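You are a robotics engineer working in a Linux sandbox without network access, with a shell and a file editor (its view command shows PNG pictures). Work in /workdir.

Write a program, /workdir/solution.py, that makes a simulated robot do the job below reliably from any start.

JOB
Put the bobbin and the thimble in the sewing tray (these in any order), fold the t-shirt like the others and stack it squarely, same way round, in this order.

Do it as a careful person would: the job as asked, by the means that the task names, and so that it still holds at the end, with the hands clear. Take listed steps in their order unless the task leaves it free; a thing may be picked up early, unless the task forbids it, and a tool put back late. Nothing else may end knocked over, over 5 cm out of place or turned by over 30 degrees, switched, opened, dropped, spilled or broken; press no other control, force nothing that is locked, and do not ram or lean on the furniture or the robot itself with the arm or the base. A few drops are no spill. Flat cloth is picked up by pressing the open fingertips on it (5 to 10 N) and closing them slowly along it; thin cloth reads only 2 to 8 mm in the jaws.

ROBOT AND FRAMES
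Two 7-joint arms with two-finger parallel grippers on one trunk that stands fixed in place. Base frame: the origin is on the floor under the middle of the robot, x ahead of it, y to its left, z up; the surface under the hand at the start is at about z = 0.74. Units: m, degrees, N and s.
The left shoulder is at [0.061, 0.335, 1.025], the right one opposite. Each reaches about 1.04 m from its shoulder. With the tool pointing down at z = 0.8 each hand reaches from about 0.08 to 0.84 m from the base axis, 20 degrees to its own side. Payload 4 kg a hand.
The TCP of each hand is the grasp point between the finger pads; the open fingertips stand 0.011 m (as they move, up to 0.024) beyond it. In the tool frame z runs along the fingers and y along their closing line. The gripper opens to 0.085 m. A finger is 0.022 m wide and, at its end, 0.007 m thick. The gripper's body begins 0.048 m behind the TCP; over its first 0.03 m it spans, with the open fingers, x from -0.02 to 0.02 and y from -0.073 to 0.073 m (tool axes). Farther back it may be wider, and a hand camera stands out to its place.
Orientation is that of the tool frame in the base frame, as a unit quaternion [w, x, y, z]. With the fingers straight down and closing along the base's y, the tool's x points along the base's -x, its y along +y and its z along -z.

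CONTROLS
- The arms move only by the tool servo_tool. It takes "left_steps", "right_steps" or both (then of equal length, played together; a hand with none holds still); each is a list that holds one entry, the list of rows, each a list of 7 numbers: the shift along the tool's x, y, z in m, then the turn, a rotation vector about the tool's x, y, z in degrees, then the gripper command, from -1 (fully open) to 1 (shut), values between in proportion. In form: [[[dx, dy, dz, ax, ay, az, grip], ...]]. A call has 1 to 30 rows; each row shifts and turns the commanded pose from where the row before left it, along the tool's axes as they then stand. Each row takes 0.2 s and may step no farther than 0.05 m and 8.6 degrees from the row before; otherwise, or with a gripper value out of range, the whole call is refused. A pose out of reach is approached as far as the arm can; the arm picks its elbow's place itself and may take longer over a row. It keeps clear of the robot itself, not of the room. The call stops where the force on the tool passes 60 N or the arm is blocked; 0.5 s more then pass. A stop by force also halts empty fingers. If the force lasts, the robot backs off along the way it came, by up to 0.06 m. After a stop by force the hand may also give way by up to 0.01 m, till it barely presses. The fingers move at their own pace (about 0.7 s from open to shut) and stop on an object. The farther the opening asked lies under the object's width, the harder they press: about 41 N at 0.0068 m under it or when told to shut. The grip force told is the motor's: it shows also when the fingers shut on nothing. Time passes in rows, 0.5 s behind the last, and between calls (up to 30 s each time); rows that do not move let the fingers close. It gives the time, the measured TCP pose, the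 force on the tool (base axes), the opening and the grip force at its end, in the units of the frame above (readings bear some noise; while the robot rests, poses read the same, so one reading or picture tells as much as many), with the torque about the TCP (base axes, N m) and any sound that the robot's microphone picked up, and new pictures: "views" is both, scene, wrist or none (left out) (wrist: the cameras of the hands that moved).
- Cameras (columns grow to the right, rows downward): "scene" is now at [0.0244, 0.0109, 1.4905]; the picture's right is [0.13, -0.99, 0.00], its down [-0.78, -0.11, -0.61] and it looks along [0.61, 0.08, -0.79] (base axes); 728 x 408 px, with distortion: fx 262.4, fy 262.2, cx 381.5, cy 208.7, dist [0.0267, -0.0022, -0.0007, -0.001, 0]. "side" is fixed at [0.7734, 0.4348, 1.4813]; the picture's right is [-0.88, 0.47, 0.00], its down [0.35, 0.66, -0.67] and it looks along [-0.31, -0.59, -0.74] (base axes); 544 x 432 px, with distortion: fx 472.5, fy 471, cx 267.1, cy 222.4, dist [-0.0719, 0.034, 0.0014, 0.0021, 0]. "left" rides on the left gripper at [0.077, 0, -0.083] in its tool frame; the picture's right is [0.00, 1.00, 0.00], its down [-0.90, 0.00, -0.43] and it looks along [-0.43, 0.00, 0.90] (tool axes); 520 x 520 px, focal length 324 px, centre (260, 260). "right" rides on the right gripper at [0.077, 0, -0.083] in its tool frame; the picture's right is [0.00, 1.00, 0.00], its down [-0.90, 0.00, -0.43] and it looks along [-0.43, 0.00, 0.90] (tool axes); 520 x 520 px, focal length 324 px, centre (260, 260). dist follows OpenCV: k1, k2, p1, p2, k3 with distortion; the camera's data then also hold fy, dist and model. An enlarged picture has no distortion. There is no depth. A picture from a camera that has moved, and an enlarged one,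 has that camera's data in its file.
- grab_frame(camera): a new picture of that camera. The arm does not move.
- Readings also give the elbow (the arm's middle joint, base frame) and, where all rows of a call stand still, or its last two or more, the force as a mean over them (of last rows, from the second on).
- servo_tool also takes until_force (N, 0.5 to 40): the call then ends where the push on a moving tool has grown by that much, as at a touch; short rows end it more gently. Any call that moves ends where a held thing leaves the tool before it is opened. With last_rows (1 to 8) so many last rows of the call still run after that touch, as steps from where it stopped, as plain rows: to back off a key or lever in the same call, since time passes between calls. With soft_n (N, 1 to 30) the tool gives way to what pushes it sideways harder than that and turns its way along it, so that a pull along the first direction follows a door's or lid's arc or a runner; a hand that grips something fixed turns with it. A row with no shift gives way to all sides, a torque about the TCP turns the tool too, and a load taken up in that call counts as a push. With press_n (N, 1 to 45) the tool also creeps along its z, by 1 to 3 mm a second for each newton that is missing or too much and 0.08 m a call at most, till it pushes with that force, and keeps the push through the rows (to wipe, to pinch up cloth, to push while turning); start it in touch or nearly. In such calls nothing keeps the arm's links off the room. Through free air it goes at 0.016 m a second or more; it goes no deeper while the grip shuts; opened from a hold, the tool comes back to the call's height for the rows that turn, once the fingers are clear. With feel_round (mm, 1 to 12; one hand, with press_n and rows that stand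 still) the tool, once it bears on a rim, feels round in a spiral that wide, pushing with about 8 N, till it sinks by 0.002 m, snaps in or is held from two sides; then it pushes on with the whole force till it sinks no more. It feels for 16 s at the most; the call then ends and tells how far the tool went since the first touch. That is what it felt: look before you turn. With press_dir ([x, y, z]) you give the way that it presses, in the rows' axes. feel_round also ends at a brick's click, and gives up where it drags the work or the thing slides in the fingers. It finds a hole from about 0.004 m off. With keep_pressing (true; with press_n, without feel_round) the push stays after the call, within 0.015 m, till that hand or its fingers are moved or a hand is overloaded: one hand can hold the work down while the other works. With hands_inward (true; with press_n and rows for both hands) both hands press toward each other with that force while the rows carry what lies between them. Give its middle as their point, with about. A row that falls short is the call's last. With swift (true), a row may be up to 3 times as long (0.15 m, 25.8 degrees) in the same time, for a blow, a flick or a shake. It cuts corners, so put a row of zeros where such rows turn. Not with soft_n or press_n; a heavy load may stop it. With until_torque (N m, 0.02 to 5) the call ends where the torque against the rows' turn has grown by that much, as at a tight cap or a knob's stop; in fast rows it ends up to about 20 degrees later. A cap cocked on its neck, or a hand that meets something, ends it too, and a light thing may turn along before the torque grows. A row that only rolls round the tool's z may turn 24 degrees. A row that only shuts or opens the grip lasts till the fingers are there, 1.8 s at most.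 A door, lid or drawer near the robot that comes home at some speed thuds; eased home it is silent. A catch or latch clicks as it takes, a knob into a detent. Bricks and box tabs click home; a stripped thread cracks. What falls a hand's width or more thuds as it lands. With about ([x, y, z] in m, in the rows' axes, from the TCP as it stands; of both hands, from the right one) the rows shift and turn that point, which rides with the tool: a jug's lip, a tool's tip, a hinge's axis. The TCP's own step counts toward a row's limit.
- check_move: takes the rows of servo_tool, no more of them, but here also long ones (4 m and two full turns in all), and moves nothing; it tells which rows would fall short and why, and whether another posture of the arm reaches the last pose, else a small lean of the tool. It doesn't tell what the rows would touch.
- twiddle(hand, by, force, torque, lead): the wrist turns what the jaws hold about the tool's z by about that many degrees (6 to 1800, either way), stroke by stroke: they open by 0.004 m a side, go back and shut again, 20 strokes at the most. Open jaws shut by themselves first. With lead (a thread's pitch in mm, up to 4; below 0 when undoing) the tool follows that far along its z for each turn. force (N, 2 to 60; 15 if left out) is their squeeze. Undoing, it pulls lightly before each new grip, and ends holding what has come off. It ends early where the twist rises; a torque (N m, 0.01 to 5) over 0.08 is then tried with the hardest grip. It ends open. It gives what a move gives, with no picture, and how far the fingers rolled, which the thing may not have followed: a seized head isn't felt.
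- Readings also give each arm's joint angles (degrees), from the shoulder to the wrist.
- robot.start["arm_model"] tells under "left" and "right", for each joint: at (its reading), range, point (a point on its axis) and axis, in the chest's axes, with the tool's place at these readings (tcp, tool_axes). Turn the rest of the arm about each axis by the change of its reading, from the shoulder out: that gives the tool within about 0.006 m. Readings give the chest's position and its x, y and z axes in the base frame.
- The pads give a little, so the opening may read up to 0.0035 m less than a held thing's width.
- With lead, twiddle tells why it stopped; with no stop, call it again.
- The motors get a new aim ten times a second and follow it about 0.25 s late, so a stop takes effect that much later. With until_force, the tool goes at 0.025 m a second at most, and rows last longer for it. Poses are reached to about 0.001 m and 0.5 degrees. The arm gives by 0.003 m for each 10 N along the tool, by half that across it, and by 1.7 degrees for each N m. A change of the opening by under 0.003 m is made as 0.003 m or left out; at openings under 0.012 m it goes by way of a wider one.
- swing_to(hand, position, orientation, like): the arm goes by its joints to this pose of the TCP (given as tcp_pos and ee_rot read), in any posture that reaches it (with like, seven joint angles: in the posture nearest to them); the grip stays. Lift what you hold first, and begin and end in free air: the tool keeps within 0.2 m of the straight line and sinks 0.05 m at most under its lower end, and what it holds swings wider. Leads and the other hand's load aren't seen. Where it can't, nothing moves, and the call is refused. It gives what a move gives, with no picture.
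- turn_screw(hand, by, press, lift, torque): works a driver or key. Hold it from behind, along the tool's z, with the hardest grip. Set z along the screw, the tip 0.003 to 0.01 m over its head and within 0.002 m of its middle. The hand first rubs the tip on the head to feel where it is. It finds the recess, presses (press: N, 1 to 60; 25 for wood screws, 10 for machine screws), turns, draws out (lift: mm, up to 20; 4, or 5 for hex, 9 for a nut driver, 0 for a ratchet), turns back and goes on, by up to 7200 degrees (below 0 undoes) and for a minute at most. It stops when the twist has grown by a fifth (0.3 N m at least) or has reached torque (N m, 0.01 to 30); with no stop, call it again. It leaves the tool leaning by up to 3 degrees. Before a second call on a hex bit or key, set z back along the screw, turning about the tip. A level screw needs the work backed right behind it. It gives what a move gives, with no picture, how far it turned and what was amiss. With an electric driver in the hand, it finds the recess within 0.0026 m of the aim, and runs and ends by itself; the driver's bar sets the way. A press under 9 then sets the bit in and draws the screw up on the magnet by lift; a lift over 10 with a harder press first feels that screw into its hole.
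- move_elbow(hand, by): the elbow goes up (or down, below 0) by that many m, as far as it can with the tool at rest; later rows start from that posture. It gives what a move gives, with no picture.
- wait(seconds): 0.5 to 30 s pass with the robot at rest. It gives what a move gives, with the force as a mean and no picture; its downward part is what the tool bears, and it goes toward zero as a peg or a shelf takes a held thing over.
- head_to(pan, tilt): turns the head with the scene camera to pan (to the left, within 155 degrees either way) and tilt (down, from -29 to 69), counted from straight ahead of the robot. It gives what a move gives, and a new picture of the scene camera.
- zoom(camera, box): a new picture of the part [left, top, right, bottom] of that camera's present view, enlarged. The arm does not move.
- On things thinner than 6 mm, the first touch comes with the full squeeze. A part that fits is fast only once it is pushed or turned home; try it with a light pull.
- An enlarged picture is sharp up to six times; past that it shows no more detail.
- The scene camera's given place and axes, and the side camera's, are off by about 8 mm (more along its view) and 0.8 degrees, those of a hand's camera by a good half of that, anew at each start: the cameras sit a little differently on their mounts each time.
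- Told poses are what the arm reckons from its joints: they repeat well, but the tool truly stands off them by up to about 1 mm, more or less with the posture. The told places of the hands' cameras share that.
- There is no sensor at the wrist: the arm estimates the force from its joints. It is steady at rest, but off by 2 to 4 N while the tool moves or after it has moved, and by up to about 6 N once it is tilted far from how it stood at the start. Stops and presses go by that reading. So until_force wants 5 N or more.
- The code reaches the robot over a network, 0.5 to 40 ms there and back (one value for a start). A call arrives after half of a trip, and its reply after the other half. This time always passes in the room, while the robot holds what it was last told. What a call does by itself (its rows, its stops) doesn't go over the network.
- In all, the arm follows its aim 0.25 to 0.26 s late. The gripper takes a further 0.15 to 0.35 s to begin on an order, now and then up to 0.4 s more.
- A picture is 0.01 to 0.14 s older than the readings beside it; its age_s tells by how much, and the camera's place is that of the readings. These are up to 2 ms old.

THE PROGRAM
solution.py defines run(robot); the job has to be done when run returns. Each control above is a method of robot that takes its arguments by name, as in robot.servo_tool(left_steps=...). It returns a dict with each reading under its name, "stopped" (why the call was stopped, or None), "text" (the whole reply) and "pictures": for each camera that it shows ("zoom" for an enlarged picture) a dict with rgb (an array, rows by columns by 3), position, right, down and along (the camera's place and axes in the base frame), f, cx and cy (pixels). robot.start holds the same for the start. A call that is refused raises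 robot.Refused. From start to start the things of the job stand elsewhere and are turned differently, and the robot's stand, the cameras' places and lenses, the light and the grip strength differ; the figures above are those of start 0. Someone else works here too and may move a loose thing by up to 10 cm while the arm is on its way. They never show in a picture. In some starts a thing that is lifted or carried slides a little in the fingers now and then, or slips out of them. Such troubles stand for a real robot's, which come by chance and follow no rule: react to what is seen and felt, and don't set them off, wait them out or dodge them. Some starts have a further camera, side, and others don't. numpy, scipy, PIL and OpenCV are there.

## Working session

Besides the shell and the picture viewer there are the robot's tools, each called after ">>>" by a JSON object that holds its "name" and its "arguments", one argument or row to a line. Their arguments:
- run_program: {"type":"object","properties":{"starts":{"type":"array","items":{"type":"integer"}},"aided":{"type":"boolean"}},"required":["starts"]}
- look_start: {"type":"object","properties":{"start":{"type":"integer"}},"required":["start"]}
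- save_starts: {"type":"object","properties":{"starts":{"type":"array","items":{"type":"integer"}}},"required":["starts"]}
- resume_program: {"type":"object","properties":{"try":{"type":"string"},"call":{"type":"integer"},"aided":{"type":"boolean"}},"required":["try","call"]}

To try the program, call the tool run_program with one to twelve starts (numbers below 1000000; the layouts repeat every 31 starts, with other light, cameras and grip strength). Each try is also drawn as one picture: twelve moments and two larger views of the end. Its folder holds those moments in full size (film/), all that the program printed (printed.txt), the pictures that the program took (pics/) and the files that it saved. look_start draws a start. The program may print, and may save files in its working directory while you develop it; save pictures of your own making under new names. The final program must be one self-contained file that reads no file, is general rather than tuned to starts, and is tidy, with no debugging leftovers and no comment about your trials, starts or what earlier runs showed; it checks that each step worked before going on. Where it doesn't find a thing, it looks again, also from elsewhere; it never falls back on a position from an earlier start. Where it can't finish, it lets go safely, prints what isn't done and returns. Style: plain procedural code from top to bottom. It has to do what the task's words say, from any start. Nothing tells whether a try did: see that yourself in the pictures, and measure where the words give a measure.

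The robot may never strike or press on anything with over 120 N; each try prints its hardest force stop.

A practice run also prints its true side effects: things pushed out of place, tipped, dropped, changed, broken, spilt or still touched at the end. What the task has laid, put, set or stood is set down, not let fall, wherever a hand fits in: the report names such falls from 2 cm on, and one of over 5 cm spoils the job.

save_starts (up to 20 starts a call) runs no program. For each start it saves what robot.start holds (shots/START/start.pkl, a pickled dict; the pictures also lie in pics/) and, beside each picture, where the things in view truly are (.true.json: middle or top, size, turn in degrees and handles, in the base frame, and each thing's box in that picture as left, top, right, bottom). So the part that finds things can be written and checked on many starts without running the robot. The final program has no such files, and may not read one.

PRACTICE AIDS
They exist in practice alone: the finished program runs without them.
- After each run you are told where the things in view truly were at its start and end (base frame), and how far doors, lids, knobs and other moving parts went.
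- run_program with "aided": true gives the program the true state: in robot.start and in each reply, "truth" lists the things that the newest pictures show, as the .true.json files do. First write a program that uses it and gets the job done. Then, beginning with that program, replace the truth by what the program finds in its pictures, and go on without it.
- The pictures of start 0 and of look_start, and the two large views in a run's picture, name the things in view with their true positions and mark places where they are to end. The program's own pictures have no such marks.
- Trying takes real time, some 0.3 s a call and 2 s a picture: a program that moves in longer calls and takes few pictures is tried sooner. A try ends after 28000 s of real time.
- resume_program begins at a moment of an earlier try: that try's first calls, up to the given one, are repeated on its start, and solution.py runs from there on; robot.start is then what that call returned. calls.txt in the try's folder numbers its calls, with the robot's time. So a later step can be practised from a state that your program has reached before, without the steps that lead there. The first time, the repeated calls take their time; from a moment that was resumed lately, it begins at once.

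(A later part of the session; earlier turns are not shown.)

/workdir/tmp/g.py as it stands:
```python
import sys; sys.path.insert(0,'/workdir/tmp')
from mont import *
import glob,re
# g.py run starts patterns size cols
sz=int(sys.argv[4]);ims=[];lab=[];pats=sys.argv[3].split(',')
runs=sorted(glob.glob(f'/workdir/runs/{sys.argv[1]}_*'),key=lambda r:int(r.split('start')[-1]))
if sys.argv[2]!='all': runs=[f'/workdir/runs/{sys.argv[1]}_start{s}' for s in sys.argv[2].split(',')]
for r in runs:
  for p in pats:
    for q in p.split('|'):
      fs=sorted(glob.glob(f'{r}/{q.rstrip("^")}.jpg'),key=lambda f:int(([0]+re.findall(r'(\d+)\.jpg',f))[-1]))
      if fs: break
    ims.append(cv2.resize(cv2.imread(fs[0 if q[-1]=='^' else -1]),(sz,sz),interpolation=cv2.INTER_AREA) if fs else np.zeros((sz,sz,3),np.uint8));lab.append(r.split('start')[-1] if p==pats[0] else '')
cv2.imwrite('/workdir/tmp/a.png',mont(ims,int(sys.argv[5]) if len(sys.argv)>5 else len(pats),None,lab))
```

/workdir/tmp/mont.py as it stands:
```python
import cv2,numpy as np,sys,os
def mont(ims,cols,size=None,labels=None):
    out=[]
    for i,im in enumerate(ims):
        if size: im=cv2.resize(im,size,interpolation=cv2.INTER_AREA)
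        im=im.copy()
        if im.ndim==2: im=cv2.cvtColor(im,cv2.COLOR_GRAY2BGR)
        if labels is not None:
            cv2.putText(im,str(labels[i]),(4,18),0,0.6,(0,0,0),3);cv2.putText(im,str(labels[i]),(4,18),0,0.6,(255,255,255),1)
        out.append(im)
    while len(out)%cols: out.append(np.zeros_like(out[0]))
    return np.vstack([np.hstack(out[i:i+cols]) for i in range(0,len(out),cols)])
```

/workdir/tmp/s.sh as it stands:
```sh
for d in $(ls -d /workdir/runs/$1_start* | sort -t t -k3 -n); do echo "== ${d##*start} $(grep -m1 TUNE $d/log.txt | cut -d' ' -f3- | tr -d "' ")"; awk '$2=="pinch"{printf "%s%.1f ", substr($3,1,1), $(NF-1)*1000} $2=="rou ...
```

>>> {"name": "run_program", "arguments": {
  "starts": [700,701,702,703,704,705,706,707,708,710,712,723]
}}

```text
start 700: the program ran to its end; ended at 426 s after 145 calls; force stops 0; side effects: none; picture: runs/060_start700/film.png
truly, at the start (base frame, m): bobbin middle [0.451, -0.216, 0.759], turned -38.0 degrees; tee tray top [0.46, 0.06, 0.744], turned -146.0 degrees; thimble middle [0.482, -0.109, 0.751], turned 140.0 degrees; baby t-shirt middle [0.607, -0.163, 0.763], its own corners (two of the hem, then the upper outer ends) [[0.668, -0.203, 0.775], [0.518, -0.225, 0.742], [0.58, -0.069, 0.741], [0.685, -0.184, 0.767]], the middle of its top edge [0.679, -0.199, 0.742], 25% lying open; folded baby t-shirt middle [0.544, -0.389, 0.77], turned -100.0 degrees; end cheek middle [0.455, 0.225, 0.771], turned 0.0 degrees; reel divider middle [0.417, 0.24, 0.771], turned 0.0 degrees; reel divider middle [0.493, 0.24, 0.771], turned 0.0 degrees; sewing tray middle [0.46, 0.06, 0.754], turned -146.0 degrees; folded baby t-shirt middle [0.552, -0.395, 0.75], turned -103.0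 degrees; reel divider middle [0.531, 0.24, 0.771], turned 0.0 degrees; end cheek middle [0.569, 0.225, 0.771], turned 0.0 degrees; upright holder middle [0.512, 0.24, 0.747], turned 0.0 degrees; reel divider middle [0.607, 0.24, 0.771], turned 0.0 degrees
truly, at the end (base frame, m): bobbin middle [0.438, 0.055, 0.763], turned -30.0 degrees; tee tray top [0.46, 0.06, 0.744], turned -146.0 degrees; thimble middle [0.482, 0.074, 0.755], turned 70.0 degrees; baby t-shirt middle [0.651, 0.0, 0.749], its own corners (two of the hem, then the upper outer ends) [[0.653, -0.164, 0.765], [0.592, -0.168, 0.752], [0.683, 0.055, 0.754], [0.673, 0.077, 0.778]], the middle of its top edge [0.684, 0.147, 0.742], 50% lying open; guide bar middle [0.386, 0.425, 0.764], turned -180.0 degrees; rod knob middle [0.418, 0.425, 0.759], turned -180.0 degrees; reel rod middle [0.45, 0.428, 0.764], turned -180.0 degrees; rod holder middle [0.417, 0.425, 0.752], turned -90.0 degrees; folded baby t-shirt middle [0.544, -0.389, 0.77], turned -100.0 degrees; folded baby t-shirt middle [0.552, -0.395, 0.75], turned -103.0 degrees; reel divider middle [0.417, 0.24, 0.771], turned 0.0 degrees; dispenser board middle [0.581, 0.425, 0.75], turned -90.0 degrees; end cheek middle [0.455, 0.225, 0.771], turned 0.0 degrees; reel divider middle [0.493, 0.24, 0.771], turned 0.0 degrees; reel divider middle [0.531, 0.24, 0.771], turned 0.0 degrees; upright holder middle [0.512, 0.24, 0.747], turned 0.0 degrees
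Stopped, as the work is out of the arms' safe reach. Not done: fold the t-shirt; stack it squarely.

start 701: the program ran to its end; ended at 496 s after 192 calls; force stops 0; side effects: none; picture: runs/060_start701/film.png
truly, at the start (base frame, m): bobbin middle [0.47, -0.067, 0.759], turned 98.0 degrees; tee tray top [0.482, 0.09, 0.744], turned 0.0 degrees; thimble middle [0.314, 0.005, 0.751], turned -105.0 degrees; baby t-shirt middle [0.557, -0.185, 0.763], its own corners (two of the hem, then the upper outer ends) [[0.61, -0.237, 0.775], [0.458, -0.23, 0.742], [0.548, -0.088, 0.741], [0.63, -0.22, 0.767]], the middle of its top edge [0.621, -0.234, 0.742], 25% lying open; end cheek middle [0.519, 0.225, 0.771], turned 0.0 degrees; reel divider middle [0.481, 0.24, 0.771], turned 0.0 degrees; reel divider middle [0.557, 0.24, 0.771], turned 0.0 degrees; reel divider middle [0.443, 0.24, 0.771], turned 0.0 degrees; sewing tray middle [0.482, 0.09, 0.754], turned 0.0 degrees; end cheek middle [0.405, 0.225, 0.771], turned 0.0 degrees; upright holder middle [0.462, 0.24, 0.747], turned 0.0 degrees; reel divider middle [0.367, 0.24, 0.771], turned 0.0 degrees; folded baby t-shirt middle [0.453, -0.436, 0.77], turned -92.0 degrees; folded baby t-shirt middle [0.461, -0.436, 0.75], turned -95.0 degrees; dispenser board middle [0.531, 0.425, 0.75], turned -90.0 degrees; rod knob middle [0.367, 0.425, 0.759], turned -180.0 degrees
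truly, at the end (base frame, m): bobbin middle [0.457, 0.094, 0.763], turned 147.0 degrees; tee tray top [0.482, 0.09, 0.744], turned 0.0 degrees; thimble middle [0.509, 0.089, 0.755], turned -60.0 degrees; baby t-shirt middle [0.434, -0.436, 0.792], its own corners (two of the hem, then the upper outer ends) [[0.513, -0.399, 0.782], [0.513, -0.511, 0.784], [0.424, -0.414, 0.792], [0.434, -0.464, 0.79]], the middle of its top edge [0.519, -0.436, 0.789], 30% lying open; reel rod middle [0.4, 0.428, 0.764], turned -180.0 degrees; guide bar middle [0.336, 0.425, 0.764], turned -180.0 degrees; folded baby t-shirt middle [0.453, -0.436, 0.77], turned -92.0 degrees; rod knob middle [0.367, 0.425, 0.759], turned -180.0 degrees; rod holder middle [0.367, 0.425, 0.752], turned -90.0 degrees; folded baby t-shirt middle [0.461, -0.436, 0.75], turned -95.0 degrees; dispenser board middle [0.531, 0.425, 0.75], turned -90.0 degrees; reel divider middle [0.367, 0.24, 0.771], turned 0.0 degrees; reel divider middle [0.443, 0.24, 0.771], turned 0.0 degrees; end cheek middle [0.405, 0.225, 0.771], turned 0.0 degrees; reel divider middle [0.481, 0.24, 0.771], turned 0.0 degrees; upright holder middle [0.462, 0.24, 0.747], turned 0.0 degrees

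start 702: the program ran to its end; ended at 586 s after 209 calls; force stops 0; side effects: none; picture: runs/060_start702/film.png
truly, at the start (base frame, m): bobbin middle [0.319, -0.24, 0.759], turned 73.0 degrees; tee tray top [0.482, 0.09, 0.744], turned 0.0 degrees; thimble middle [0.449, -0.155, 0.751], turned -93.0 degrees; baby t-shirt middle [0.54, -0.131, 0.763], its own corners (two of the hem, then the upper outer ends) [[0.599, -0.176, 0.775], [0.448, -0.187, 0.742], [0.52, -0.036, 0.741], [0.618, -0.157, 0.767]], the middle of its top edge [0.61, -0.172, 0.742], 25% lying open; folded baby t-shirt middle [0.452, -0.389, 0.77], turned -75.0 degrees; folded baby t-shirt middle [0.46, -0.378, 0.75], turned -78.0 degrees; sewing tray middle [0.482, 0.09, 0.754], turned 0.0 degrees; reel divider middle [0.443, 0.24, 0.771], turned 0.0 degrees; end cheek middle [0.405, 0.225, 0.771], turned 0.0 degrees; reel divider middle [0.481, 0.24, 0.771], turned 0.0 degrees; end cheek middle [0.519, 0.225, 0.771], turned 0.0 degrees; reel divider middle [0.367, 0.24, 0.771], turned 0.0 degrees; reel divider middle [0.557, 0.24, 0.771], turned 0.0 degrees; upright holder middle [0.462, 0.24, 0.747], turned 0.0 degrees
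truly, at the end (base frame, m): bobbin middle [0.456, 0.09, 0.763], turned 77.0 degrees; tee tray top [0.482, 0.09, 0.744], turned 0.0 degrees; thimble middle [0.51, 0.09, 0.755], turned -64.0 degrees; baby t-shirt middle [0.45, -0.386, 0.794], its own corners (two of the hem, then the upper outer ends) [[0.47, -0.321, 0.782], [0.523, -0.432, 0.782], [0.481, -0.385, 0.783], [0.462, -0.371, 0.786]], the middle of its top edge [0.529, -0.371, 0.782], 31% lying open; reel rod middle [0.4, 0.428, 0.764], turned -180.0 degrees; guide bar middle [0.336, 0.425, 0.764], turned -180.0 degrees; rod knob middle [0.367, 0.425, 0.759], turned -180.0 degrees; folded baby t-shirt middle [0.452, -0.389, 0.77], turned -75.0 degrees; rod holder middle [0.367, 0.425, 0.752], turned -90.0 degrees; folded baby t-shirt middle [0.46, -0.378, 0.75], turned -78.0 degrees; dispenser board middle [0.531, 0.425, 0.75], turned -90.0 degrees; reel divider middle [0.367, 0.24, 0.771], turned 0.0 degrees; reel divider middle [0.443, 0.24, 0.771], turned 0.0 degrees; end cheek middle [0.405, 0.225, 0.771], turned 0.0 degrees; reel divider middle [0.481, 0.24, 0.771], turned 0.0 degrees; upright holder middle [0.462, 0.24, 0.747], turned 0.0 degrees

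start 703: the program ran to its end; ended at 566 s after 206 calls; force stops 0; side effects: none; picture: runs/060_start703/film.png
truly, at the start (base frame, m): bobbin middle [0.373, -0.018, 0.759], turned -72.0 degrees; tee tray top [0.482, 0.09, 0.744], turned 0.0 degrees; thimble middle [0.292, -0.212, 0.751], turned -24.0 degrees; baby t-shirt middle [0.571, -0.199, 0.763], its own corners (two of the hem, then the upper outer ends) [[0.602, -0.266, 0.775], [0.462, -0.206, 0.742], [0.596, -0.105, 0.741], [0.627, -0.258, 0.767]], the middle of its top edge [0.613, -0.267, 0.742], 25% lying open; end cheek middle [0.519, 0.225, 0.771], turned 0.0 degrees; reel divider middle [0.557, 0.24, 0.771], turned 0.0 degrees; reel divider middle [0.481, 0.24, 0.771], turned 0.0 degrees; sewing tray middle [0.482, 0.09, 0.754], turned 0.0 degrees; reel divider middle [0.443, 0.24, 0.771], turned 0.0 degrees; end cheek middle [0.405, 0.225, 0.771], turned 0.0 degrees; upright holder middle [0.462, 0.24, 0.747], turned 0.0 degrees; folded baby t-shirt middle [0.533, -0.379, 0.77], turned -116.0 degrees; reel divider middle [0.367, 0.24, 0.771], turned 0.0 degrees; folded baby t-shirt middle [0.542, -0.382, 0.75], turned -118.0 degrees; dispenser board middle [0.531, 0.425, 0.75], turned -90.0 degrees; rod knob middle [0.368, 0.425, 0.759], turned -180.0 degrees
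truly, at the end (base frame, m): bobbin middle [0.457, 0.09, 0.763], turned -41.0 degrees; tee tray top [0.482, 0.09, 0.744], turned 0.0 degrees; thimble middle [0.51, 0.09, 0.755], turned 37.0 degrees; baby t-shirt middle [0.521, -0.373, 0.792], its own corners (two of the hem, then the upper outer ends) [[0.615, -0.355, 0.782], [0.577, -0.468, 0.781], [0.517, -0.358, 0.794], [0.514, -0.375, 0.785]], the middle of its top edge [0.602, -0.409, 0.782], 31% lying open; reel rod middle [0.4, 0.428, 0.764], turned -180.0 degrees; guide bar middle [0.336, 0.425, 0.764], turned -180.0 degrees; rod knob middle [0.368, 0.425, 0.759], turned -180.0 degrees; rod holder middle [0.367, 0.425, 0.752], turned -90.0 degrees; folded baby t-shirt middle [0.534, -0.379, 0.77], turned -116.0 degrees; dispenser board middle [0.531, 0.425, 0.75], turned -90.0 degrees; folded baby t-shirt middle [0.542, -0.382, 0.75], turned -118.0 degrees; reel divider middle [0.367, 0.24, 0.771], turned 0.0 degrees; reel divider middle [0.443, 0.24, 0.771], turned 0.0 degrees; end cheek middle [0.405, 0.225, 0.771], turned 0.0 degrees; reel divider middle [0.481, 0.24, 0.771], turned 0.0 degrees; upright holder middle [0.462, 0.24, 0.747], turned 0.0 degrees

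start 704: the program ran to its end; ended at 439 s after 180 calls; force stops 0; side effects: none; picture: runs/060_start704/film.png
truly, at the start (base frame, m): bobbin middle [0.503, -0.214, 0.759], turned -82.0 degrees; tee tray top [0.632, 0.04, 0.744], turned 0.0 degrees; thimble middle [0.487, -0.042, 0.751], turned 37.0 degrees; baby t-shirt middle [0.743, -0.249, 0.763], its own corners (two of the hem, then the upper outer ends) [[0.774, -0.316, 0.775], [0.635, -0.257, 0.742], [0.768, -0.155, 0.741], [0.799, -0.308, 0.767]], the middle of its top edge [0.786, -0.317, 0.742], 25% lying open; reel divider middle [0.517, 0.19, 0.771], turned 0.0 degrees; end cheek middle [0.555, 0.175, 0.771], turned 0.0 degrees; folded baby t-shirt middle [0.56, -0.446, 0.77], turned -62.0 degrees; reel divider middle [0.593, 0.19, 0.771], turned 0.0 degrees; folded baby t-shirt middle [0.565, -0.435, 0.75], turned -64.0 degrees; reel divider middle [0.631, 0.19, 0.771], turned 0.0 degrees; upright holder middle [0.612, 0.19, 0.747], turned 0.0 degrees; end cheek middle [0.669, 0.175, 0.771], turned 0.0 degrees; sewing tray middle [0.632, 0.04, 0.754], turned 0.0 degrees; guide bar middle [0.486, 0.375, 0.764], turned -180.0 degrees; rod knob middle [0.517, 0.375, 0.759], turned -180.0 degrees; reel divider middle [0.707, 0.19, 0.771], turned 0.0 degrees
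truly, at the end (base frame, m): bobbin middle [0.606, 0.041, 0.763], turned -96.0 degrees; tee tray top [0.632, 0.04, 0.744], turned 0.0 degrees; thimble middle [0.659, 0.039, 0.755], turned 82.0 degrees; baby t-shirt middle [0.558, -0.44, 0.793], its own corners (two of the hem, then the upper outer ends) [[0.592, -0.342, 0.78], [0.663, -0.466, 0.782], [0.543, -0.426, 0.805], [0.566, -0.437, 0.787]], the middle of its top edge [0.637, -0.399, 0.786], 31% lying open; guide bar middle [0.486, 0.375, 0.764], turned -180.0 degrees; rod knob middle [0.517, 0.375, 0.759], turned -180.0 degrees; reel rod middle [0.55, 0.378, 0.764], turned -180.0 degrees; folded baby t-shirt middle [0.56, -0.446, 0.77], turned -61.0 degrees; rod holder middle [0.517, 0.375, 0.752], turned -90.0 degrees; folded baby t-shirt middle [0.565, -0.435, 0.75], turned -64.0 degrees; reel divider middle [0.517, 0.19, 0.771], turned 0.0 degrees; end cheek middle [0.555, 0.175, 0.771], turned 0.0 degrees; dispenser board middle [0.681, 0.375, 0.75], turned -90.0 degrees; reel divider middle [0.593, 0.19, 0.771], turned 0.0 degrees

start 705: the program ran to its end; ended at 544 s after 193 calls; force stops 0; side effects: none; picture: runs/060_start705/film.png
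truly, at the start (base frame, m): bobbin middle [0.505, -0.071, 0.759], turned 177.0 degrees; tee tray top [0.514, 0.072, 0.744], turned -19.0 degrees; thimble middle [0.439, -0.172, 0.751], turned 119.0 degrees; baby t-shirt middle [0.731, -0.208, 0.763], its own corners (two of the hem, then the upper outer ends) [[0.793, -0.248, 0.775], [0.644, -0.273, 0.742], [0.702, -0.115, 0.741], [0.81, -0.228, 0.767]], the middle of its top edge [0.803, -0.243, 0.742], 25% lying open; reel divider middle [0.517, 0.24, 0.771], turned 0.0 degrees; sewing tray middle [0.514, 0.072, 0.754], turned -19.0 degrees; end cheek middle [0.555, 0.225, 0.771], turned 0.0 degrees; reel divider middle [0.593, 0.24, 0.771], turned 0.0 degrees; folded baby t-shirt middle [0.667, -0.395, 0.77], turned -121.0 degrees; reel divider middle [0.631, 0.24, 0.771], turned 0.0 degrees; upright holder middle [0.612, 0.24, 0.747], turned 0.0 degrees; folded baby t-shirt middle [0.675, -0.395, 0.75], turned -124.0 degrees; end cheek middle [0.669, 0.225, 0.771], turned 0.0 degrees; reel divider middle [0.707, 0.24, 0.771], turned 0.0 degrees; guide bar middle [0.486, 0.425, 0.764], turned -180.0 degrees; rod knob middle [0.518, 0.425, 0.759], turned -180.0 degrees
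truly, at the end (base frame, m): bobbin middle [0.545, 0.063, 0.763], turned -157.0 degrees; tee tray top [0.514, 0.072, 0.744], turned -19.0 degrees; thimble middle [0.49, 0.08, 0.755], turned 85.0 degrees; baby t-shirt middle [0.661, -0.388, 0.792], its own corners (two of the hem, then the upper outer ends) [[0.746, -0.396, 0.782], [0.693, -0.498, 0.786], [0.668, -0.365, 0.8], [0.662, -0.383, 0.786]], the middle of its top edge [0.747, -0.427, 0.798], 31% lying open; guide bar middle [0.486, 0.425, 0.764], turned -180.0 degrees; rod knob middle [0.518, 0.425, 0.759], turned -180.0 degrees; reel rod middle [0.55, 0.428, 0.764], turned -180.0 degrees; rod holder middle [0.517, 0.425, 0.752], turned -90.0 degrees; reel divider middle [0.517, 0.24, 0.771], turned 0.0 degrees; end cheek middle [0.555, 0.225, 0.771], turned 0.0 degrees; folded baby t-shirt middle [0.667, -0.395, 0.77], turned -121.0 degrees; reel divider middle [0.593, 0.24, 0.771], turned 0.0 degrees; folded baby t-shirt middle [0.675, -0.395, 0.75], turned -124.0 degrees; dispenser board middle [0.681, 0.425, 0.75], turned -90.0 degrees; reel divider middle [0.631, 0.24, 0.771], turned 0.0 degrees; upright holder middle [0.612, 0.24, 0.747], turned 0.0 degrees

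start 706: the program ran to its end; ended at 456 s after 173 calls; force stops 0; side effects: none; picture: runs/060_start706/film.png
truly, at the start (base frame, m): bobbin middle [0.526, -0.02, 0.759], turned 74.0 degrees; tee tray top [0.482, 0.09, 0.744], turned 0.0 degrees; thimble middle [0.277, -0.133, 0.751], turned -174.0 degrees; baby t-shirt middle [0.555, -0.17, 0.763], its own corners (two of the hem, then the upper outer ends) [[0.618, -0.208, 0.775], [0.469, -0.236, 0.742], [0.524, -0.078, 0.741], [0.634, -0.188, 0.767]], the middle of its top edge [0.628, -0.203, 0.742], 25% lying open; end cheek middle [0.405, 0.225, 0.771], turned 0.0 degrees; reel divider middle [0.443, 0.24, 0.771], turned 0.0 degrees; reel divider middle [0.481, 0.24, 0.771], turned 0.0 degrees; reel divider middle [0.367, 0.24, 0.771], turned 0.0 degrees; end cheek middle [0.519, 0.225, 0.771], turned 0.0 degrees; sewing tray middle [0.482, 0.09, 0.754], turned 0.0 degrees; upright holder middle [0.462, 0.24, 0.747], turned 0.0 degrees; reel divider middle [0.557, 0.24, 0.771], turned 0.0 degrees; rod knob middle [0.367, 0.425, 0.759], turned -180.0 degrees; guide bar middle [0.336, 0.425, 0.764], turned -180.0 degrees; rod holder middle [0.367, 0.425, 0.752], turned -90.0 degrees; dispenser board middle [0.531, 0.425, 0.75], turned -90.0 degrees
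truly, at the end (base frame, m): bobbin middle [0.507, 0.09, 0.763], turned 103.0 degrees; tee tray top [0.482, 0.09, 0.744], turned 0.0 degrees; thimble middle [0.454, 0.09, 0.755], turned -113.0 degrees; baby t-shirt middle [0.607, -0.422, 0.792], its own corners (two of the hem, then the upper outer ends) [[0.673, -0.352, 0.783], [0.7, -0.491, 0.781], [0.601, -0.402, 0.801], [0.591, -0.43, 0.788]], the middle of its top edge [0.684, -0.413, 0.782], 32% lying open; reel rod middle [0.4, 0.428, 0.764], turned -180.0 degrees; guide bar middle [0.336, 0.425, 0.764], turned -180.0 degrees; rod knob middle [0.367, 0.425, 0.759], turned -180.0 degrees; rod holder middle [0.367, 0.425, 0.752], turned -90.0 degrees; dispenser board middle [0.531, 0.425, 0.75], turned -90.0 degrees; reel divider middle [0.367, 0.24, 0.771], turned 0.0 degrees; reel divider middle [0.443, 0.24, 0.771], turned 0.0 degrees; end cheek middle [0.405, 0.225, 0.771], turned 0.0 degrees; reel divider middle [0.481, 0.24, 0.771], turned 0.0 degrees; folded baby t-shirt middle [0.622, -0.421, 0.77], turned -85.0 degrees; upright holder middle [0.462, 0.24, 0.747], turned 0.0 degrees; end cheek middle [0.519, 0.225, 0.771], turned 0.0 degrees

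start 707: the program ran to its end; ended at 570 s after 205 calls; force stops 0; side effects: none; picture: runs/060_start707/film.png
truly, at the start (base frame, m): bobbin middle [0.509, 0.111, 0.759], turned 71.0 degrees; tee tray top [0.632, 0.14, 0.744], turned 0.0 degrees; thimble middle [0.559, -0.156, 0.751], turned -14.0 degrees; baby t-shirt middle [0.705, -0.128, 0.763], its own corners (two of the hem, then the upper outer ends) [[0.765, -0.172, 0.775], [0.614, -0.186, 0.742], [0.683, -0.033, 0.741], [0.783, -0.153, 0.767]], the middle of its top edge [0.775, -0.168, 0.742], 25% lying open; end cheek middle [0.555, 0.275, 0.771], turned 0.0 degrees; reel divider middle [0.517, 0.29, 0.771], turned 0.0 degrees; sewing tray middle [0.632, 0.14, 0.754], turned 0.0 degrees; reel divider middle [0.593, 0.29, 0.771], turned 0.0 degrees; folded baby t-shirt middle [0.58, -0.339, 0.77], turned -66.0 degrees; reel divider middle [0.631, 0.29, 0.771], turned 0.0 degrees; folded baby t-shirt middle [0.586, -0.327, 0.75], turned -68.0 degrees; upright holder middle [0.612, 0.29, 0.747], turned 0.0 degrees; end cheek middle [0.669, 0.275, 0.771], turned 0.0 degrees; reel divider middle [0.707, 0.29, 0.771], turned 0.0 degrees; guide bar middle [0.486, 0.475, 0.764], turned -180.0 degrees; rod knob middle [0.518, 0.475, 0.759], turned -180.0 degrees
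truly, at the end (base frame, m): bobbin middle [0.605, 0.139, 0.763], turned 56.0 degrees; tee tray top [0.633, 0.14, 0.744], turned 0.0 degrees; thimble middle [0.659, 0.139, 0.755], turned 57.0 degrees; baby t-shirt middle [0.585, -0.333, 0.792], its own corners (two of the hem, then the upper outer ends) [[0.626, -0.26, 0.783], [0.661, -0.364, 0.787], [0.591, -0.313, 0.8], [0.615, -0.342, 0.788]], the middle of its top edge [0.67, -0.309, 0.77], 31% lying open; guide bar middle [0.486, 0.475, 0.764], turned -180.0 degrees; rod knob middle [0.518, 0.475, 0.759], turned -180.0 degrees; rod holder middle [0.517, 0.475, 0.752], turned -90.0 degrees; folded baby t-shirt middle [0.58, -0.339, 0.77], turned -66.0 degrees; reel rod middle [0.55, 0.478, 0.764], turned -180.0 degrees; reel divider middle [0.517, 0.29, 0.771], turned 0.0 degrees; folded baby t-shirt middle [0.586, -0.327, 0.75], turned -68.0 degrees; end cheek middle [0.555, 0.275, 0.771], turned 0.0 degrees; reel divider middle [0.593, 0.29, 0.771], turned 0.0 degrees; reel divider middle [0.631, 0.29, 0.771], turned 0.0 degrees; upright holder middle [0.612, 0.29, 0.747], turned 0.0 degrees; dispenser board middle [0.681, 0.475, 0.75], turned -90.0 degrees

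start 708: the program ran to its end; ended at 546 s after 208 calls; force stops 0; side effects: none; picture: runs/060_start708/film.png
truly, at the start (base frame, m): bobbin middle [0.392, 0.112, 0.759], turned 57.0 degrees; tee tray top [0.532, 0.14, 0.744], turned 0.0 degrees; thimble middle [0.526, 0.027, 0.751], turned -56.0 degrees; baby t-shirt middle [0.612, -0.065, 0.763], its own corners (two of the hem, then the upper outer ends) [[0.678, -0.099, 0.775], [0.531, -0.138, 0.742], [0.575, 0.025, 0.741], [0.693, -0.078, 0.767]], the middle of its top edge [0.688, -0.093, 0.742], 25% lying open; folded baby t-shirt middle [0.505, -0.335, 0.77], turned -51.0 degrees; folded baby t-shirt middle [0.507, -0.329, 0.75], turned -54.0 degrees; end cheek middle [0.455, 0.275, 0.771], turned 0.0 degrees; reel divider middle [0.417, 0.29, 0.771], turned 0.0 degrees; sewing tray middle [0.532, 0.14, 0.754], turned 0.0 degrees; reel divider middle [0.493, 0.29, 0.771], turned 0.0 degrees; reel divider middle [0.531, 0.29, 0.771], turned 0.0 degrees; end cheek middle [0.569, 0.275, 0.771], turned 0.0 degrees; upright holder middle [0.512, 0.29, 0.747], turned 0.0 degrees; reel divider middle [0.607, 0.29, 0.771], turned 0.0 degrees
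truly, at the end (base frame, m): bobbin middle [0.505, 0.14, 0.763], turned 118.0 degrees; tee tray top [0.532, 0.14, 0.744], turned 0.0 degrees; thimble middle [0.561, 0.14, 0.755], turned -26.0 degrees; baby t-shirt middle [0.501, -0.335, 0.793], its own corners (two of the hem, then the upper outer ends) [[0.516, -0.254, 0.782], [0.599, -0.36, 0.781], [0.497, -0.326, 0.799], [0.514, -0.341, 0.785]], the middle of its top edge [0.578, -0.286, 0.774], 30% lying open; guide bar middle [0.385, 0.475, 0.764], turned -180.0 degrees; rod knob middle [0.417, 0.475, 0.759], turned -180.0 degrees; folded baby t-shirt middle [0.501, -0.338, 0.77], turned -52.0 degrees; reel rod middle [0.449, 0.478, 0.764], turned -180.0 degrees; rod holder middle [0.417, 0.475, 0.752], turned -90.0 degrees; folded baby t-shirt middle [0.505, -0.331, 0.75], turned -54.0 degrees; reel divider middle [0.417, 0.29, 0.771], turned 0.0 degrees; end cheek middle [0.455, 0.275, 0.771], turned 0.0 degrees; reel divider middle [0.493, 0.29, 0.771], turned 0.0 degrees; reel divider middle [0.531, 0.29, 0.771], turned 0.0 degrees; dispenser board middle [0.581, 0.475, 0.75], turned -90.0 degrees; upright holder middle [0.512, 0.29, 0.747], turned 0.0 degrees

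start 710: the program ran to its end; ended at 542 s after 194 calls; force stops 0; side effects: none; picture: runs/060_start710/film.png
truly, at the start (base frame, m): bobbin middle [0.439, -0.127, 0.759], turned -131.0 degrees; tee tray top [0.482, -0.01, 0.744], turned 0.0 degrees; thimble middle [0.322, -0.237, 0.751], turned -17.0 degrees; baby t-shirt middle [0.578, -0.232, 0.763], its own corners (two of the hem, then the upper outer ends) [[0.611, -0.298, 0.775], [0.47, -0.243, 0.742], [0.601, -0.138, 0.741], [0.635, -0.29, 0.767]], the middle of its top edge [0.622, -0.3, 0.742], 25% lying open; end cheek middle [0.405, 0.125, 0.771], turned 0.0 degrees; reel divider middle [0.367, 0.14, 0.771], turned 0.0 degrees; reel divider middle [0.443, 0.14, 0.771], turned 0.0 degrees; sewing tray middle [0.482, -0.01, 0.754], turned 0.0 degrees; reel divider middle [0.481, 0.14, 0.771], turned 0.0 degrees; folded baby t-shirt middle [0.589, -0.487, 0.77], turned -111.0 degrees; upright holder middle [0.462, 0.14, 0.747], turned 0.0 degrees; end cheek middle [0.519, 0.125, 0.771], turned 0.0 degrees; folded baby t-shirt middle [0.597, -0.492, 0.75], turned -113.0 degrees; reel divider middle [0.557, 0.14, 0.771], turned 0.0 degrees; guide bar middle [0.336, 0.325, 0.764], turned -180.0 degrees; rod knob middle [0.368, 0.325, 0.759], turned -180.0 degrees
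truly, at the end (base frame, m): bobbin middle [0.455, -0.012, 0.763], turned -145.0 degrees; tee tray top [0.482, -0.01, 0.744], turned 0.0 degrees; thimble middle [0.509, -0.011, 0.755], turned -31.0 degrees; baby t-shirt middle [0.599, -0.484, 0.793], its own corners (two of the hem, then the upper outer ends) [[0.695, -0.446, 0.776], [0.632, -0.587, 0.759], [0.628, -0.494, 0.797], [0.611, -0.511, 0.795]], the middle of its top edge [0.672, -0.518, 0.781], 31% lying open; reel rod middle [0.4, 0.328, 0.764], turned -180.0 degrees; guide bar middle [0.336, 0.325, 0.764], turned -180.0 degrees; rod knob middle [0.368, 0.325, 0.759], turned -180.0 degrees; rod holder middle [0.367, 0.325, 0.752], turned -90.0 degrees; folded baby t-shirt middle [0.589, -0.487, 0.77], turned -111.0 degrees; dispenser board middle [0.531, 0.325, 0.75], turned -90.0 degrees; folded baby t-shirt middle [0.597, -0.492, 0.75], turned -113.0 degrees; reel divider middle [0.367, 0.14, 0.771], turned 0.0 degrees; reel divider middle [0.443, 0.14, 0.771], turned 0.0 degrees; end cheek middle [0.405, 0.125, 0.771], turned 0.0 degrees; reel divider middle [0.481, 0.14, 0.771], turned 0.0 degrees; upright holder middle [0.462, 0.14, 0.747], turned 0.0 degrees
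Stopped, as the shirt does not lie squarely on the pile. Not done: stack it squarely.

start 712: the program ran to its end; ended at 397 s after 122 calls; force stops 0; side effects: none; picture: runs/060_start712/film.png
truly, at the start (base frame, m): bobbin middle [0.572, -0.074, 0.759], turned -116.0 degrees; tee tray top [0.515, 0.064, 0.744], turned -86.0 degrees; thimble middle [0.431, 0.122, 0.751], turned 62.0 degrees; baby t-shirt middle [0.634, -0.157, 0.763], its own corners (two of the hem, then the upper outer ends) [[0.689, -0.207, 0.775], [0.538, -0.207, 0.742], [0.621, -0.061, 0.741], [0.709, -0.19, 0.767]], the middle of its top edge [0.7, -0.204, 0.742], 25% lying open; folded baby t-shirt middle [0.702, -0.35, 0.77], turned -79.0 degrees; folded baby t-shirt middle [0.71, -0.338, 0.75], turned -81.0 degrees; reel divider middle [0.517, 0.29, 0.771], turned 0.0 degrees; sewing tray middle [0.515, 0.064, 0.754], turned -86.0 degrees; end cheek middle [0.555, 0.275, 0.771], turned 0.0 degrees; reel divider middle [0.593, 0.29, 0.771], turned 0.0 degrees; reel divider middle [0.631, 0.29, 0.771], turned 0.0 degrees; upright holder middle [0.612, 0.29, 0.747], turned 0.0 degrees; end cheek middle [0.669, 0.275, 0.771], turned 0.0 degrees; reel divider middle [0.707, 0.29, 0.771], turned 0.0 degrees
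truly, at the end (base frame, m): bobbin middle [0.517, 0.038, 0.763], turned 171.0 degrees; tee tray top [0.515, 0.064, 0.744], turned -86.0 degrees; thimble middle [0.514, 0.089, 0.755], turned -10.0 degrees; baby t-shirt middle [0.726, 0.051, 0.749], its own corners (two of the hem, then the upper outer ends) [[0.711, -0.121, 0.753], [0.638, -0.1, 0.75], [0.767, 0.1, 0.747], [0.762, 0.106, 0.772]], the middle of its top edge [0.783, 0.193, 0.742], 52% lying open; guide bar middle [0.485, 0.475, 0.764], turned -180.0 degrees; rod knob middle [0.517, 0.475, 0.759], turned -180.0 degrees; rod holder middle [0.517, 0.475, 0.752], turned -90.0 degrees; reel rod middle [0.549, 0.478, 0.764], turned -180.0 degrees; reel divider middle [0.517, 0.29, 0.771], turned 0.0 degrees; end cheek middle [0.555, 0.275, 0.771], turned 0.0 degrees; reel divider middle [0.593, 0.29, 0.771], turned 0.0 degrees; reel divider middle [0.631, 0.29, 0.771], turned 0.0 degrees; upright holder middle [0.612, 0.29, 0.747], turned 0.0 degrees; folded baby t-shirt middle [0.702, -0.35, 0.77], turned -79.0 degrees; dispenser board middle [0.681, 0.475, 0.75], turned -90.0 degrees; folded baby t-shirt middle [0.71, -0.338, 0.75], turned -81.0 degrees
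Stopped, as the work is out of the arms' safe reach. Not done: fold the t-shirt; stack it squarely.

start 723: the program ran to its end; ended at 538 s after 199 calls; force stops 0; side effects: none; picture: runs/060_start723/film.png
truly, at the start (base frame, m): bobbin middle [0.403, -0.148, 0.759], turned 141.0 degrees; tee tray top [0.528, -0.16, 0.744], turned 96.0 degrees; thimble middle [0.466, -0.418, 0.751], turned 80.0 degrees; baby t-shirt middle [0.596, -0.386, 0.763], its own corners (two of the hem, then the upper outer ends) [[0.665, -0.414, 0.775], [0.522, -0.465, 0.742], [0.551, -0.299, 0.741], [0.678, -0.391, 0.767]], the middle of its top edge [0.674, -0.407, 0.742], 25% lying open; reel divider middle [0.467, 0.04, 0.771], turned 0.0 degrees; end cheek middle [0.505, 0.025, 0.771], turned 0.0 degrees; reel divider middle [0.543, 0.04, 0.771], turned 0.0 degrees; sewing tray middle [0.528, -0.16, 0.754], turned 96.0 degrees; reel divider middle [0.581, 0.04, 0.771], turned 0.0 degrees; upright holder middle [0.562, 0.04, 0.747], turned 0.0 degrees; end cheek middle [0.619, 0.025, 0.771], turned 0.0 degrees; guide bar middle [0.436, 0.225, 0.764], turned -180.0 degrees; rod knob middle [0.468, 0.225, 0.759], turned -180.0 degrees; reel divider middle [0.657, 0.04, 0.771], turned 0.0 degrees; folded baby t-shirt middle [0.65, -0.601, 0.77], turned -56.0 degrees; rod holder middle [0.467, 0.225, 0.752], turned -90.0 degrees
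truly, at the end (base frame, m): bobbin middle [0.527, -0.136, 0.763], turned -152.0 degrees; tee tray top [0.528, -0.16, 0.744], turned 96.0 degrees; thimble middle [0.532, -0.187, 0.755], turned 12.0 degrees; baby t-shirt middle [0.653, -0.605, 0.792], its own corners (two of the hem, then the upper outer ends) [[0.701, -0.529, 0.782], [0.767, -0.62, 0.761], [0.625, -0.589, 0.801], [0.654, -0.621, 0.785]], the middle of its top edge [0.724, -0.551, 0.783], 32% lying open; reel rod middle [0.5, 0.228, 0.764], turned -180.0 degrees; guide bar middle [0.436, 0.225, 0.764], turned -180.0 degrees; rod knob middle [0.468, 0.225, 0.759], turned -180.0 degrees; rod holder middle [0.467, 0.225, 0.752], turned -90.0 degrees; folded baby t-shirt middle [0.65, -0.601, 0.77], turned -56.0 degrees; folded baby t-shirt middle [0.653, -0.594, 0.75], turned -59.0 degrees; sewing tray middle [0.528, -0.16, 0.754], turned 96.0 degrees; dispenser board middle [0.631, 0.225, 0.75], turned -90.0 degrees
```

```bash
cd /workdir; sh tmp/s.sh 060; python3 tmp/g.py 060 all 'side1_*,bundle_*,end' 240 6
```

```text
== 700 {under:0.009,aside:0.01}
<97 STOP stopped in row 5 (right hand): the held thing left the tool; the commanded pose is now the m> [lay 15] l2.5 r2.5 [side 18] l2.5 r2.5 [first 72] [slide 0] [hem 1027] <398 GIVEUP the work is out of the arms' safe reach> 
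-066 -073 -075 -08 -082 -087 -091] [ 11 119 128 131 181 203 135|-053 -059 -064 -068 -075 -081 -087] [ 072 076 074 072 076 074 071|
== 701 {under:0.009,aside:0.01}
[lay 4] l1.9 r2.4 [side 15] l2.4 r2.4 [first 13] [hem 13] l3.1 r4.1 [first 1032] [slide 0] [stack 4] sc4.1 
-067 -071 -077 -08 -08 -083 -083] [ 111 119 128 128 18 204 137|-051 -057 -064 -067 -07 -071 -072] [ 078 084 087 085 085 087 086|
== 702 {under:0.009,aside:0.01}
[lay 4] l2.4 r2.9 [side 21] l3.2 r2.4 [first 43] [slide 2] <355 STOP stopped in row 3 (right hand): the held thing left the tool; the commanded pose is now the > [hem 14] l3.5 r4.0 [first 1074] [slide 0] [stack 4] sc4.0 
-06 -066 -071 -073 -074 -076 -077] [ 11 118 126 13 183 205 138|-054 -059 -065 -067 -07 -071 -072] [ 069 079 087 082 08 08 079|
== 703 {under:0.009,aside:0.01}
[lay 5] l2.4 r2.4 [side 15] l2.8 r2.8 [first 24] [slide 1] [hem 9] l3.2 r4.8 [first 1206] [slide 0] [stack 5] sc4.4 
-072 -078 -082 -086 -087 -09 -088] [ 112 119 124 128 181 207 139|-064 -069 -074 -077 -079 -08 -077] [ 07 075 087 096 093 094 091|
== 704 {under:0.014,aside:0.005}
[lay 14] l2.7 r2.3 [side 18] l2.0 r2.3 [first 13] [hem 13] l2.7 r3.1 [stack 3] sc4.3 
-074 -077 -08 -082 -084 -09 -088] [ 109 119 124 127 181 206 143|-059 -063 -068 -072 -074 -078 -075] [ 07 081 084 091 093 095 089|
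== 705 {under:0.009,aside:0.01}
[lay 33] l2.0 r2.0 [side 16] l2.4 r3.2 [first 1072] [slide 1] [hem 17] l3.2 r3.6 [stack 4] sc5.2 
-078 -079 -085 -087 -088 -091 -091] [ 104 116 124 129 182 205 142|-047 -056 -066 -071 -076 -079 -079] [ 075 079 093 088 081 074 068|
== 706 {under:0.014,aside:0.005}
[lay 2] l2.4 r2.4 [side 18] l2.4 r2.4 [hem 11] l2.8 r4.0 [stack 11] sc5.2 
-076 -081 -082 -084 -083 -086 -086] [ 114 121 125 127 18 204 136|-067 -071 -074 -076 -075 -075 -074] [ 072 087 092 091 09 092 09 |
== 707 {under:0.014,aside:0.005}
[lay 4] l2.0 r2.5 [side 12] l2.5 r3.1 [first 31] [slide 1] <352 STOP stopped in row 3 (left hand): the held thing left the tool; the commanded pose is now the m> [hem 17] l2.8 r3.1 [first 1423] [slide 0] [stack 5] sc3.6 <538 STOP stopped in row 2 (right hand): the held thing left the tool; the commanded pose is now the > 
-052 -059 -067 -071 -074 -079 -08 ] [ 114 114 125 131 183 206 137|-049 -053 -059 -06 -062 -064 -061] [ 068 079 089 088 09 096 1 |
== 708 {under:0.014,aside:0.005}
[lay 9] l2.3 r2.3 [side 3] l2.3 r2.3 [first 25] [slide 0] [hem 17] l2.3 r2.3 [first 66] [slide 0] [stack 7] sc3.6 <517 STOP stopped in row 2 (right hand): the held thing left the tool; the commanded pose is now the > 
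-065 -07 -075 -075 -076 -078 -081] [ 107 117 126 129 181 205 143|-045 -051 -057 -061 -063 -068 -069] [ 079 085 092 097 094 094 091|
== 710 {under:0.009,aside:0.01}
[lay 7] l1.9 r2.2 [side 12] l3.0 r3.3 [first 13] [slide 1] <340 STOP stopped in row 3 (left hand): the held thing left the tool; the commanded pose is now the m> [hem 7] l3.0 r4.4 [first 1291] [slide 0] [stack 4] sc3.7 <540 GIVEUP the shirt does not lie squarely on the pile> 
-076 -084 -087 -088 -09 -093 -091] [ 117 121 123 124 182 204 136|-07 -074 -079 -079 -083 -082 -078] [ 069 074 082 084 084 085 08 |
== 712 {under:0.014,aside:0.005}
[lay 37] l1.9 r1.9 [side 14] l1.9 r2.5 [first 27] [slide 1] [hem 1037] <373 GIVEUP the work is out of the arms' safe reach> 
-069 -075 -079 -082 -083 -086 -087] [ 11 118 127 129 181 203 137|-054 -06 -065 -068 -071 -072 -073] [ 077 085 088 084 082 085 078|
== 723 {under:0.014,aside:0.005}
[lay 2359] [lay 12] l2.8 r2.3 [side 15] l1.2 l3.2 r2.8 [first 22] [slide 7] [hem 12] l3.2 r3.7 [first 1187] [slide 0] [stack 5] sc6.0 
-079 -083 -078 -083 -086 -088 -084] [ 112 119 124 125 182 208 147|-049 -054 -056 -06 -062 -06 -055] [ 064 07 084 089 093 101 106|
```

View /workdir/tmp/a.png

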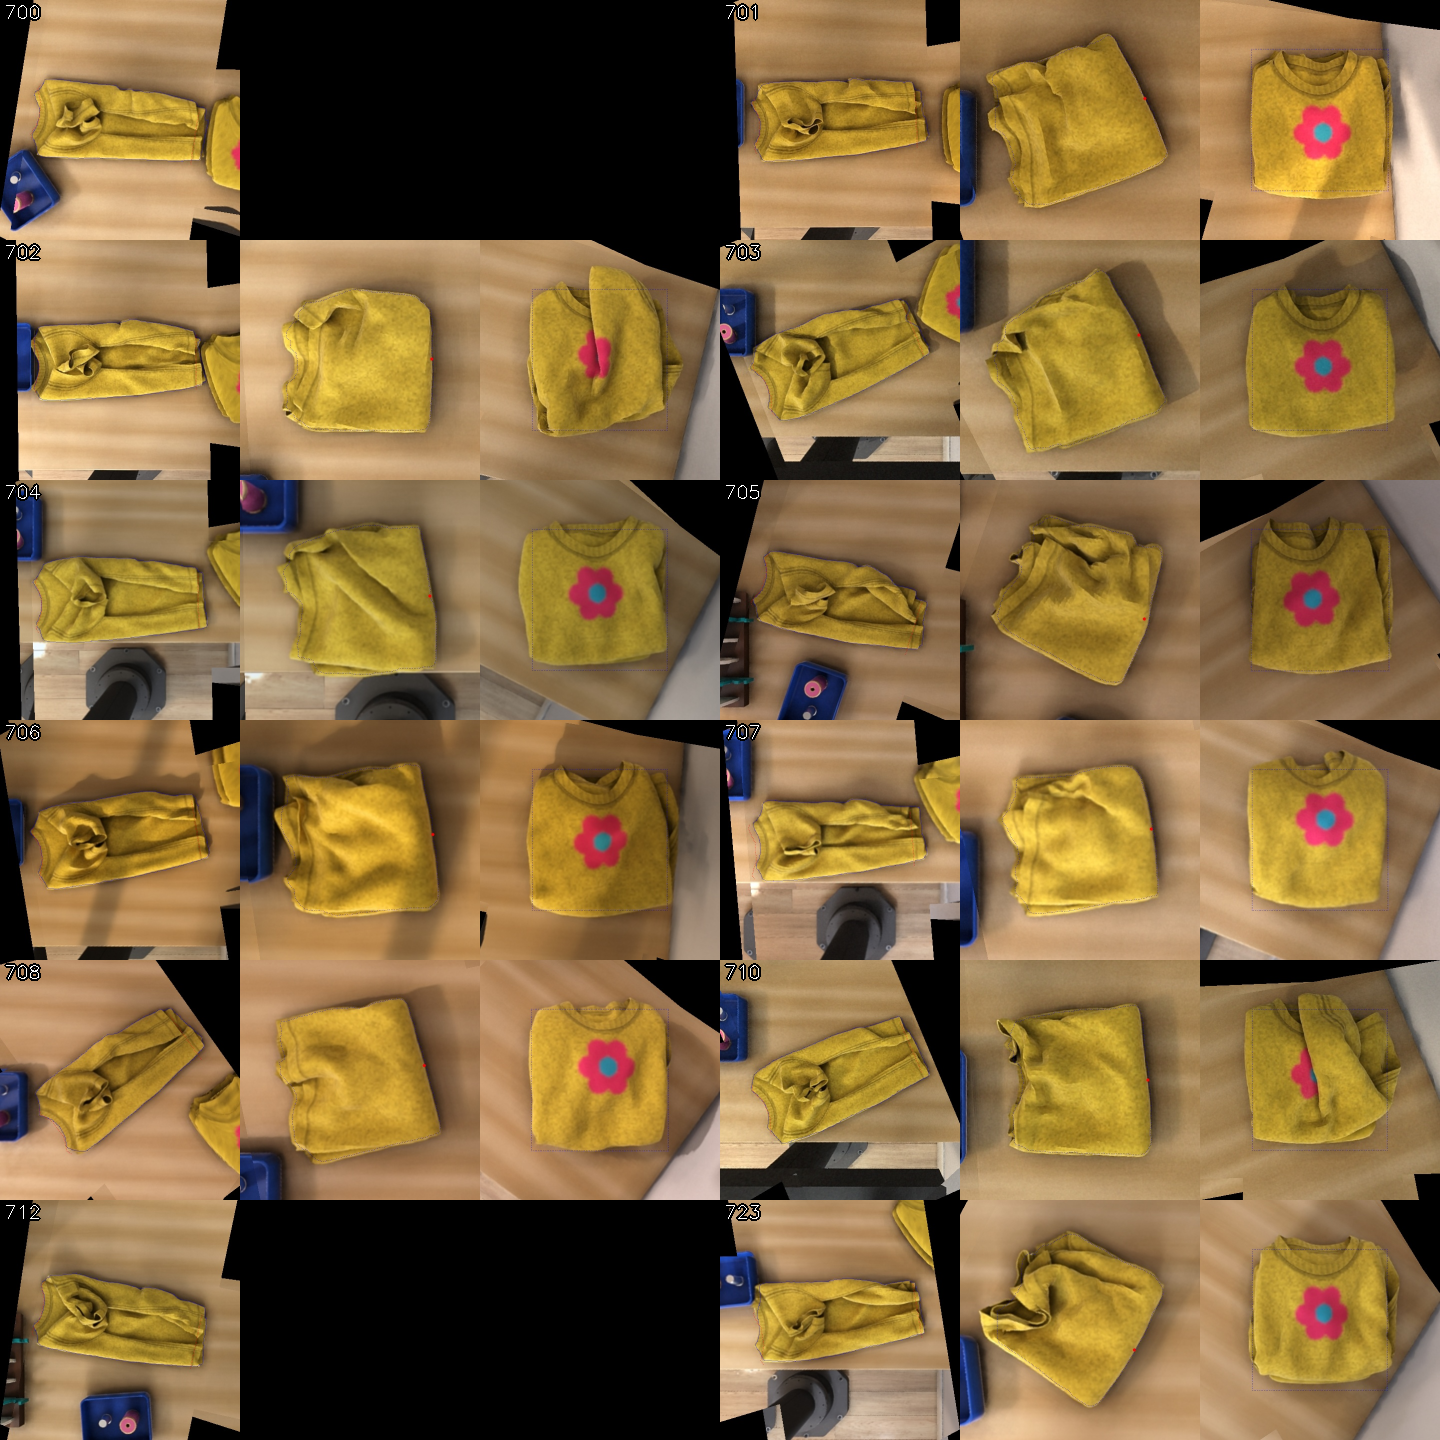

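```bash
cd /workdir && for s in 700 712; do grep -E "route (first|hem|slide)|worst|goal|strip|slid" runs/060_start$s/log.txt | cut -c1-200; done
```

```text
324 route first 71.89 {'left': 0, 'right': 1} real 831 None
324 goal 30.48 ([ 0.62  -0.165] 86.16) 0.4559
324 goal 16.16 ([ 0.611 -0.177] 78.16) 0.456
324 goal 1049 ([ 0.644 -0.165] 94.16) None
324 goal 53.74 ([ 0.649 -0.17 ] 70.16) None
324 route slide 0.456 {'left': 0, 'right': 0} real 1266 None
377 slid ([ 0.001 -0.002 -0.001 -0.043  0.    -0.292] [-0.    -0.001 -0.     0.293 -0.069 -0.201])
398 strip ([ 0.615 -0.179] 79.43) 0.3424 0.1457 top None
398 route hem 1027 {'left': 0, 'right': 0} real 1413 (259.4 259.4)
398 worst (arms -0.6@3 l.J6 0.0@5 l.J7 -0.1@7 l.clutter -0.1@7)
297 route first 27.47 {'left': 1, 'right': 0} real 751 None
297 goal 35.82 ([ 0.658 -0.121] 78.22) None
297 goal 41.63 ([ 0.666 -0.11 ] 86.22) None
297 goal 23.26 ([ 0.665 -0.115] 70.22) 0.7598
297 goal 42.49 ([ 0.675 -0.109] 94.22) None
297 route slide 0.7598 {'left': 0, 'right': 0} real 1216 None
351 slid ([ 0.001 -0.    -0.001  0.016  0.112  0.05 ] [ 0.001  0.002 -0.001  0.163  0.26   0.3  ])
373 strip ([ 0.669 -0.114] 71.18) 0.3377 0.1532 top None
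373 route hem 1037 {'left': 1, 'right': 0} real 1334 (211.2 251.2)
373 worst (arms -3.6@5 l.clutter -1.2@5)
```

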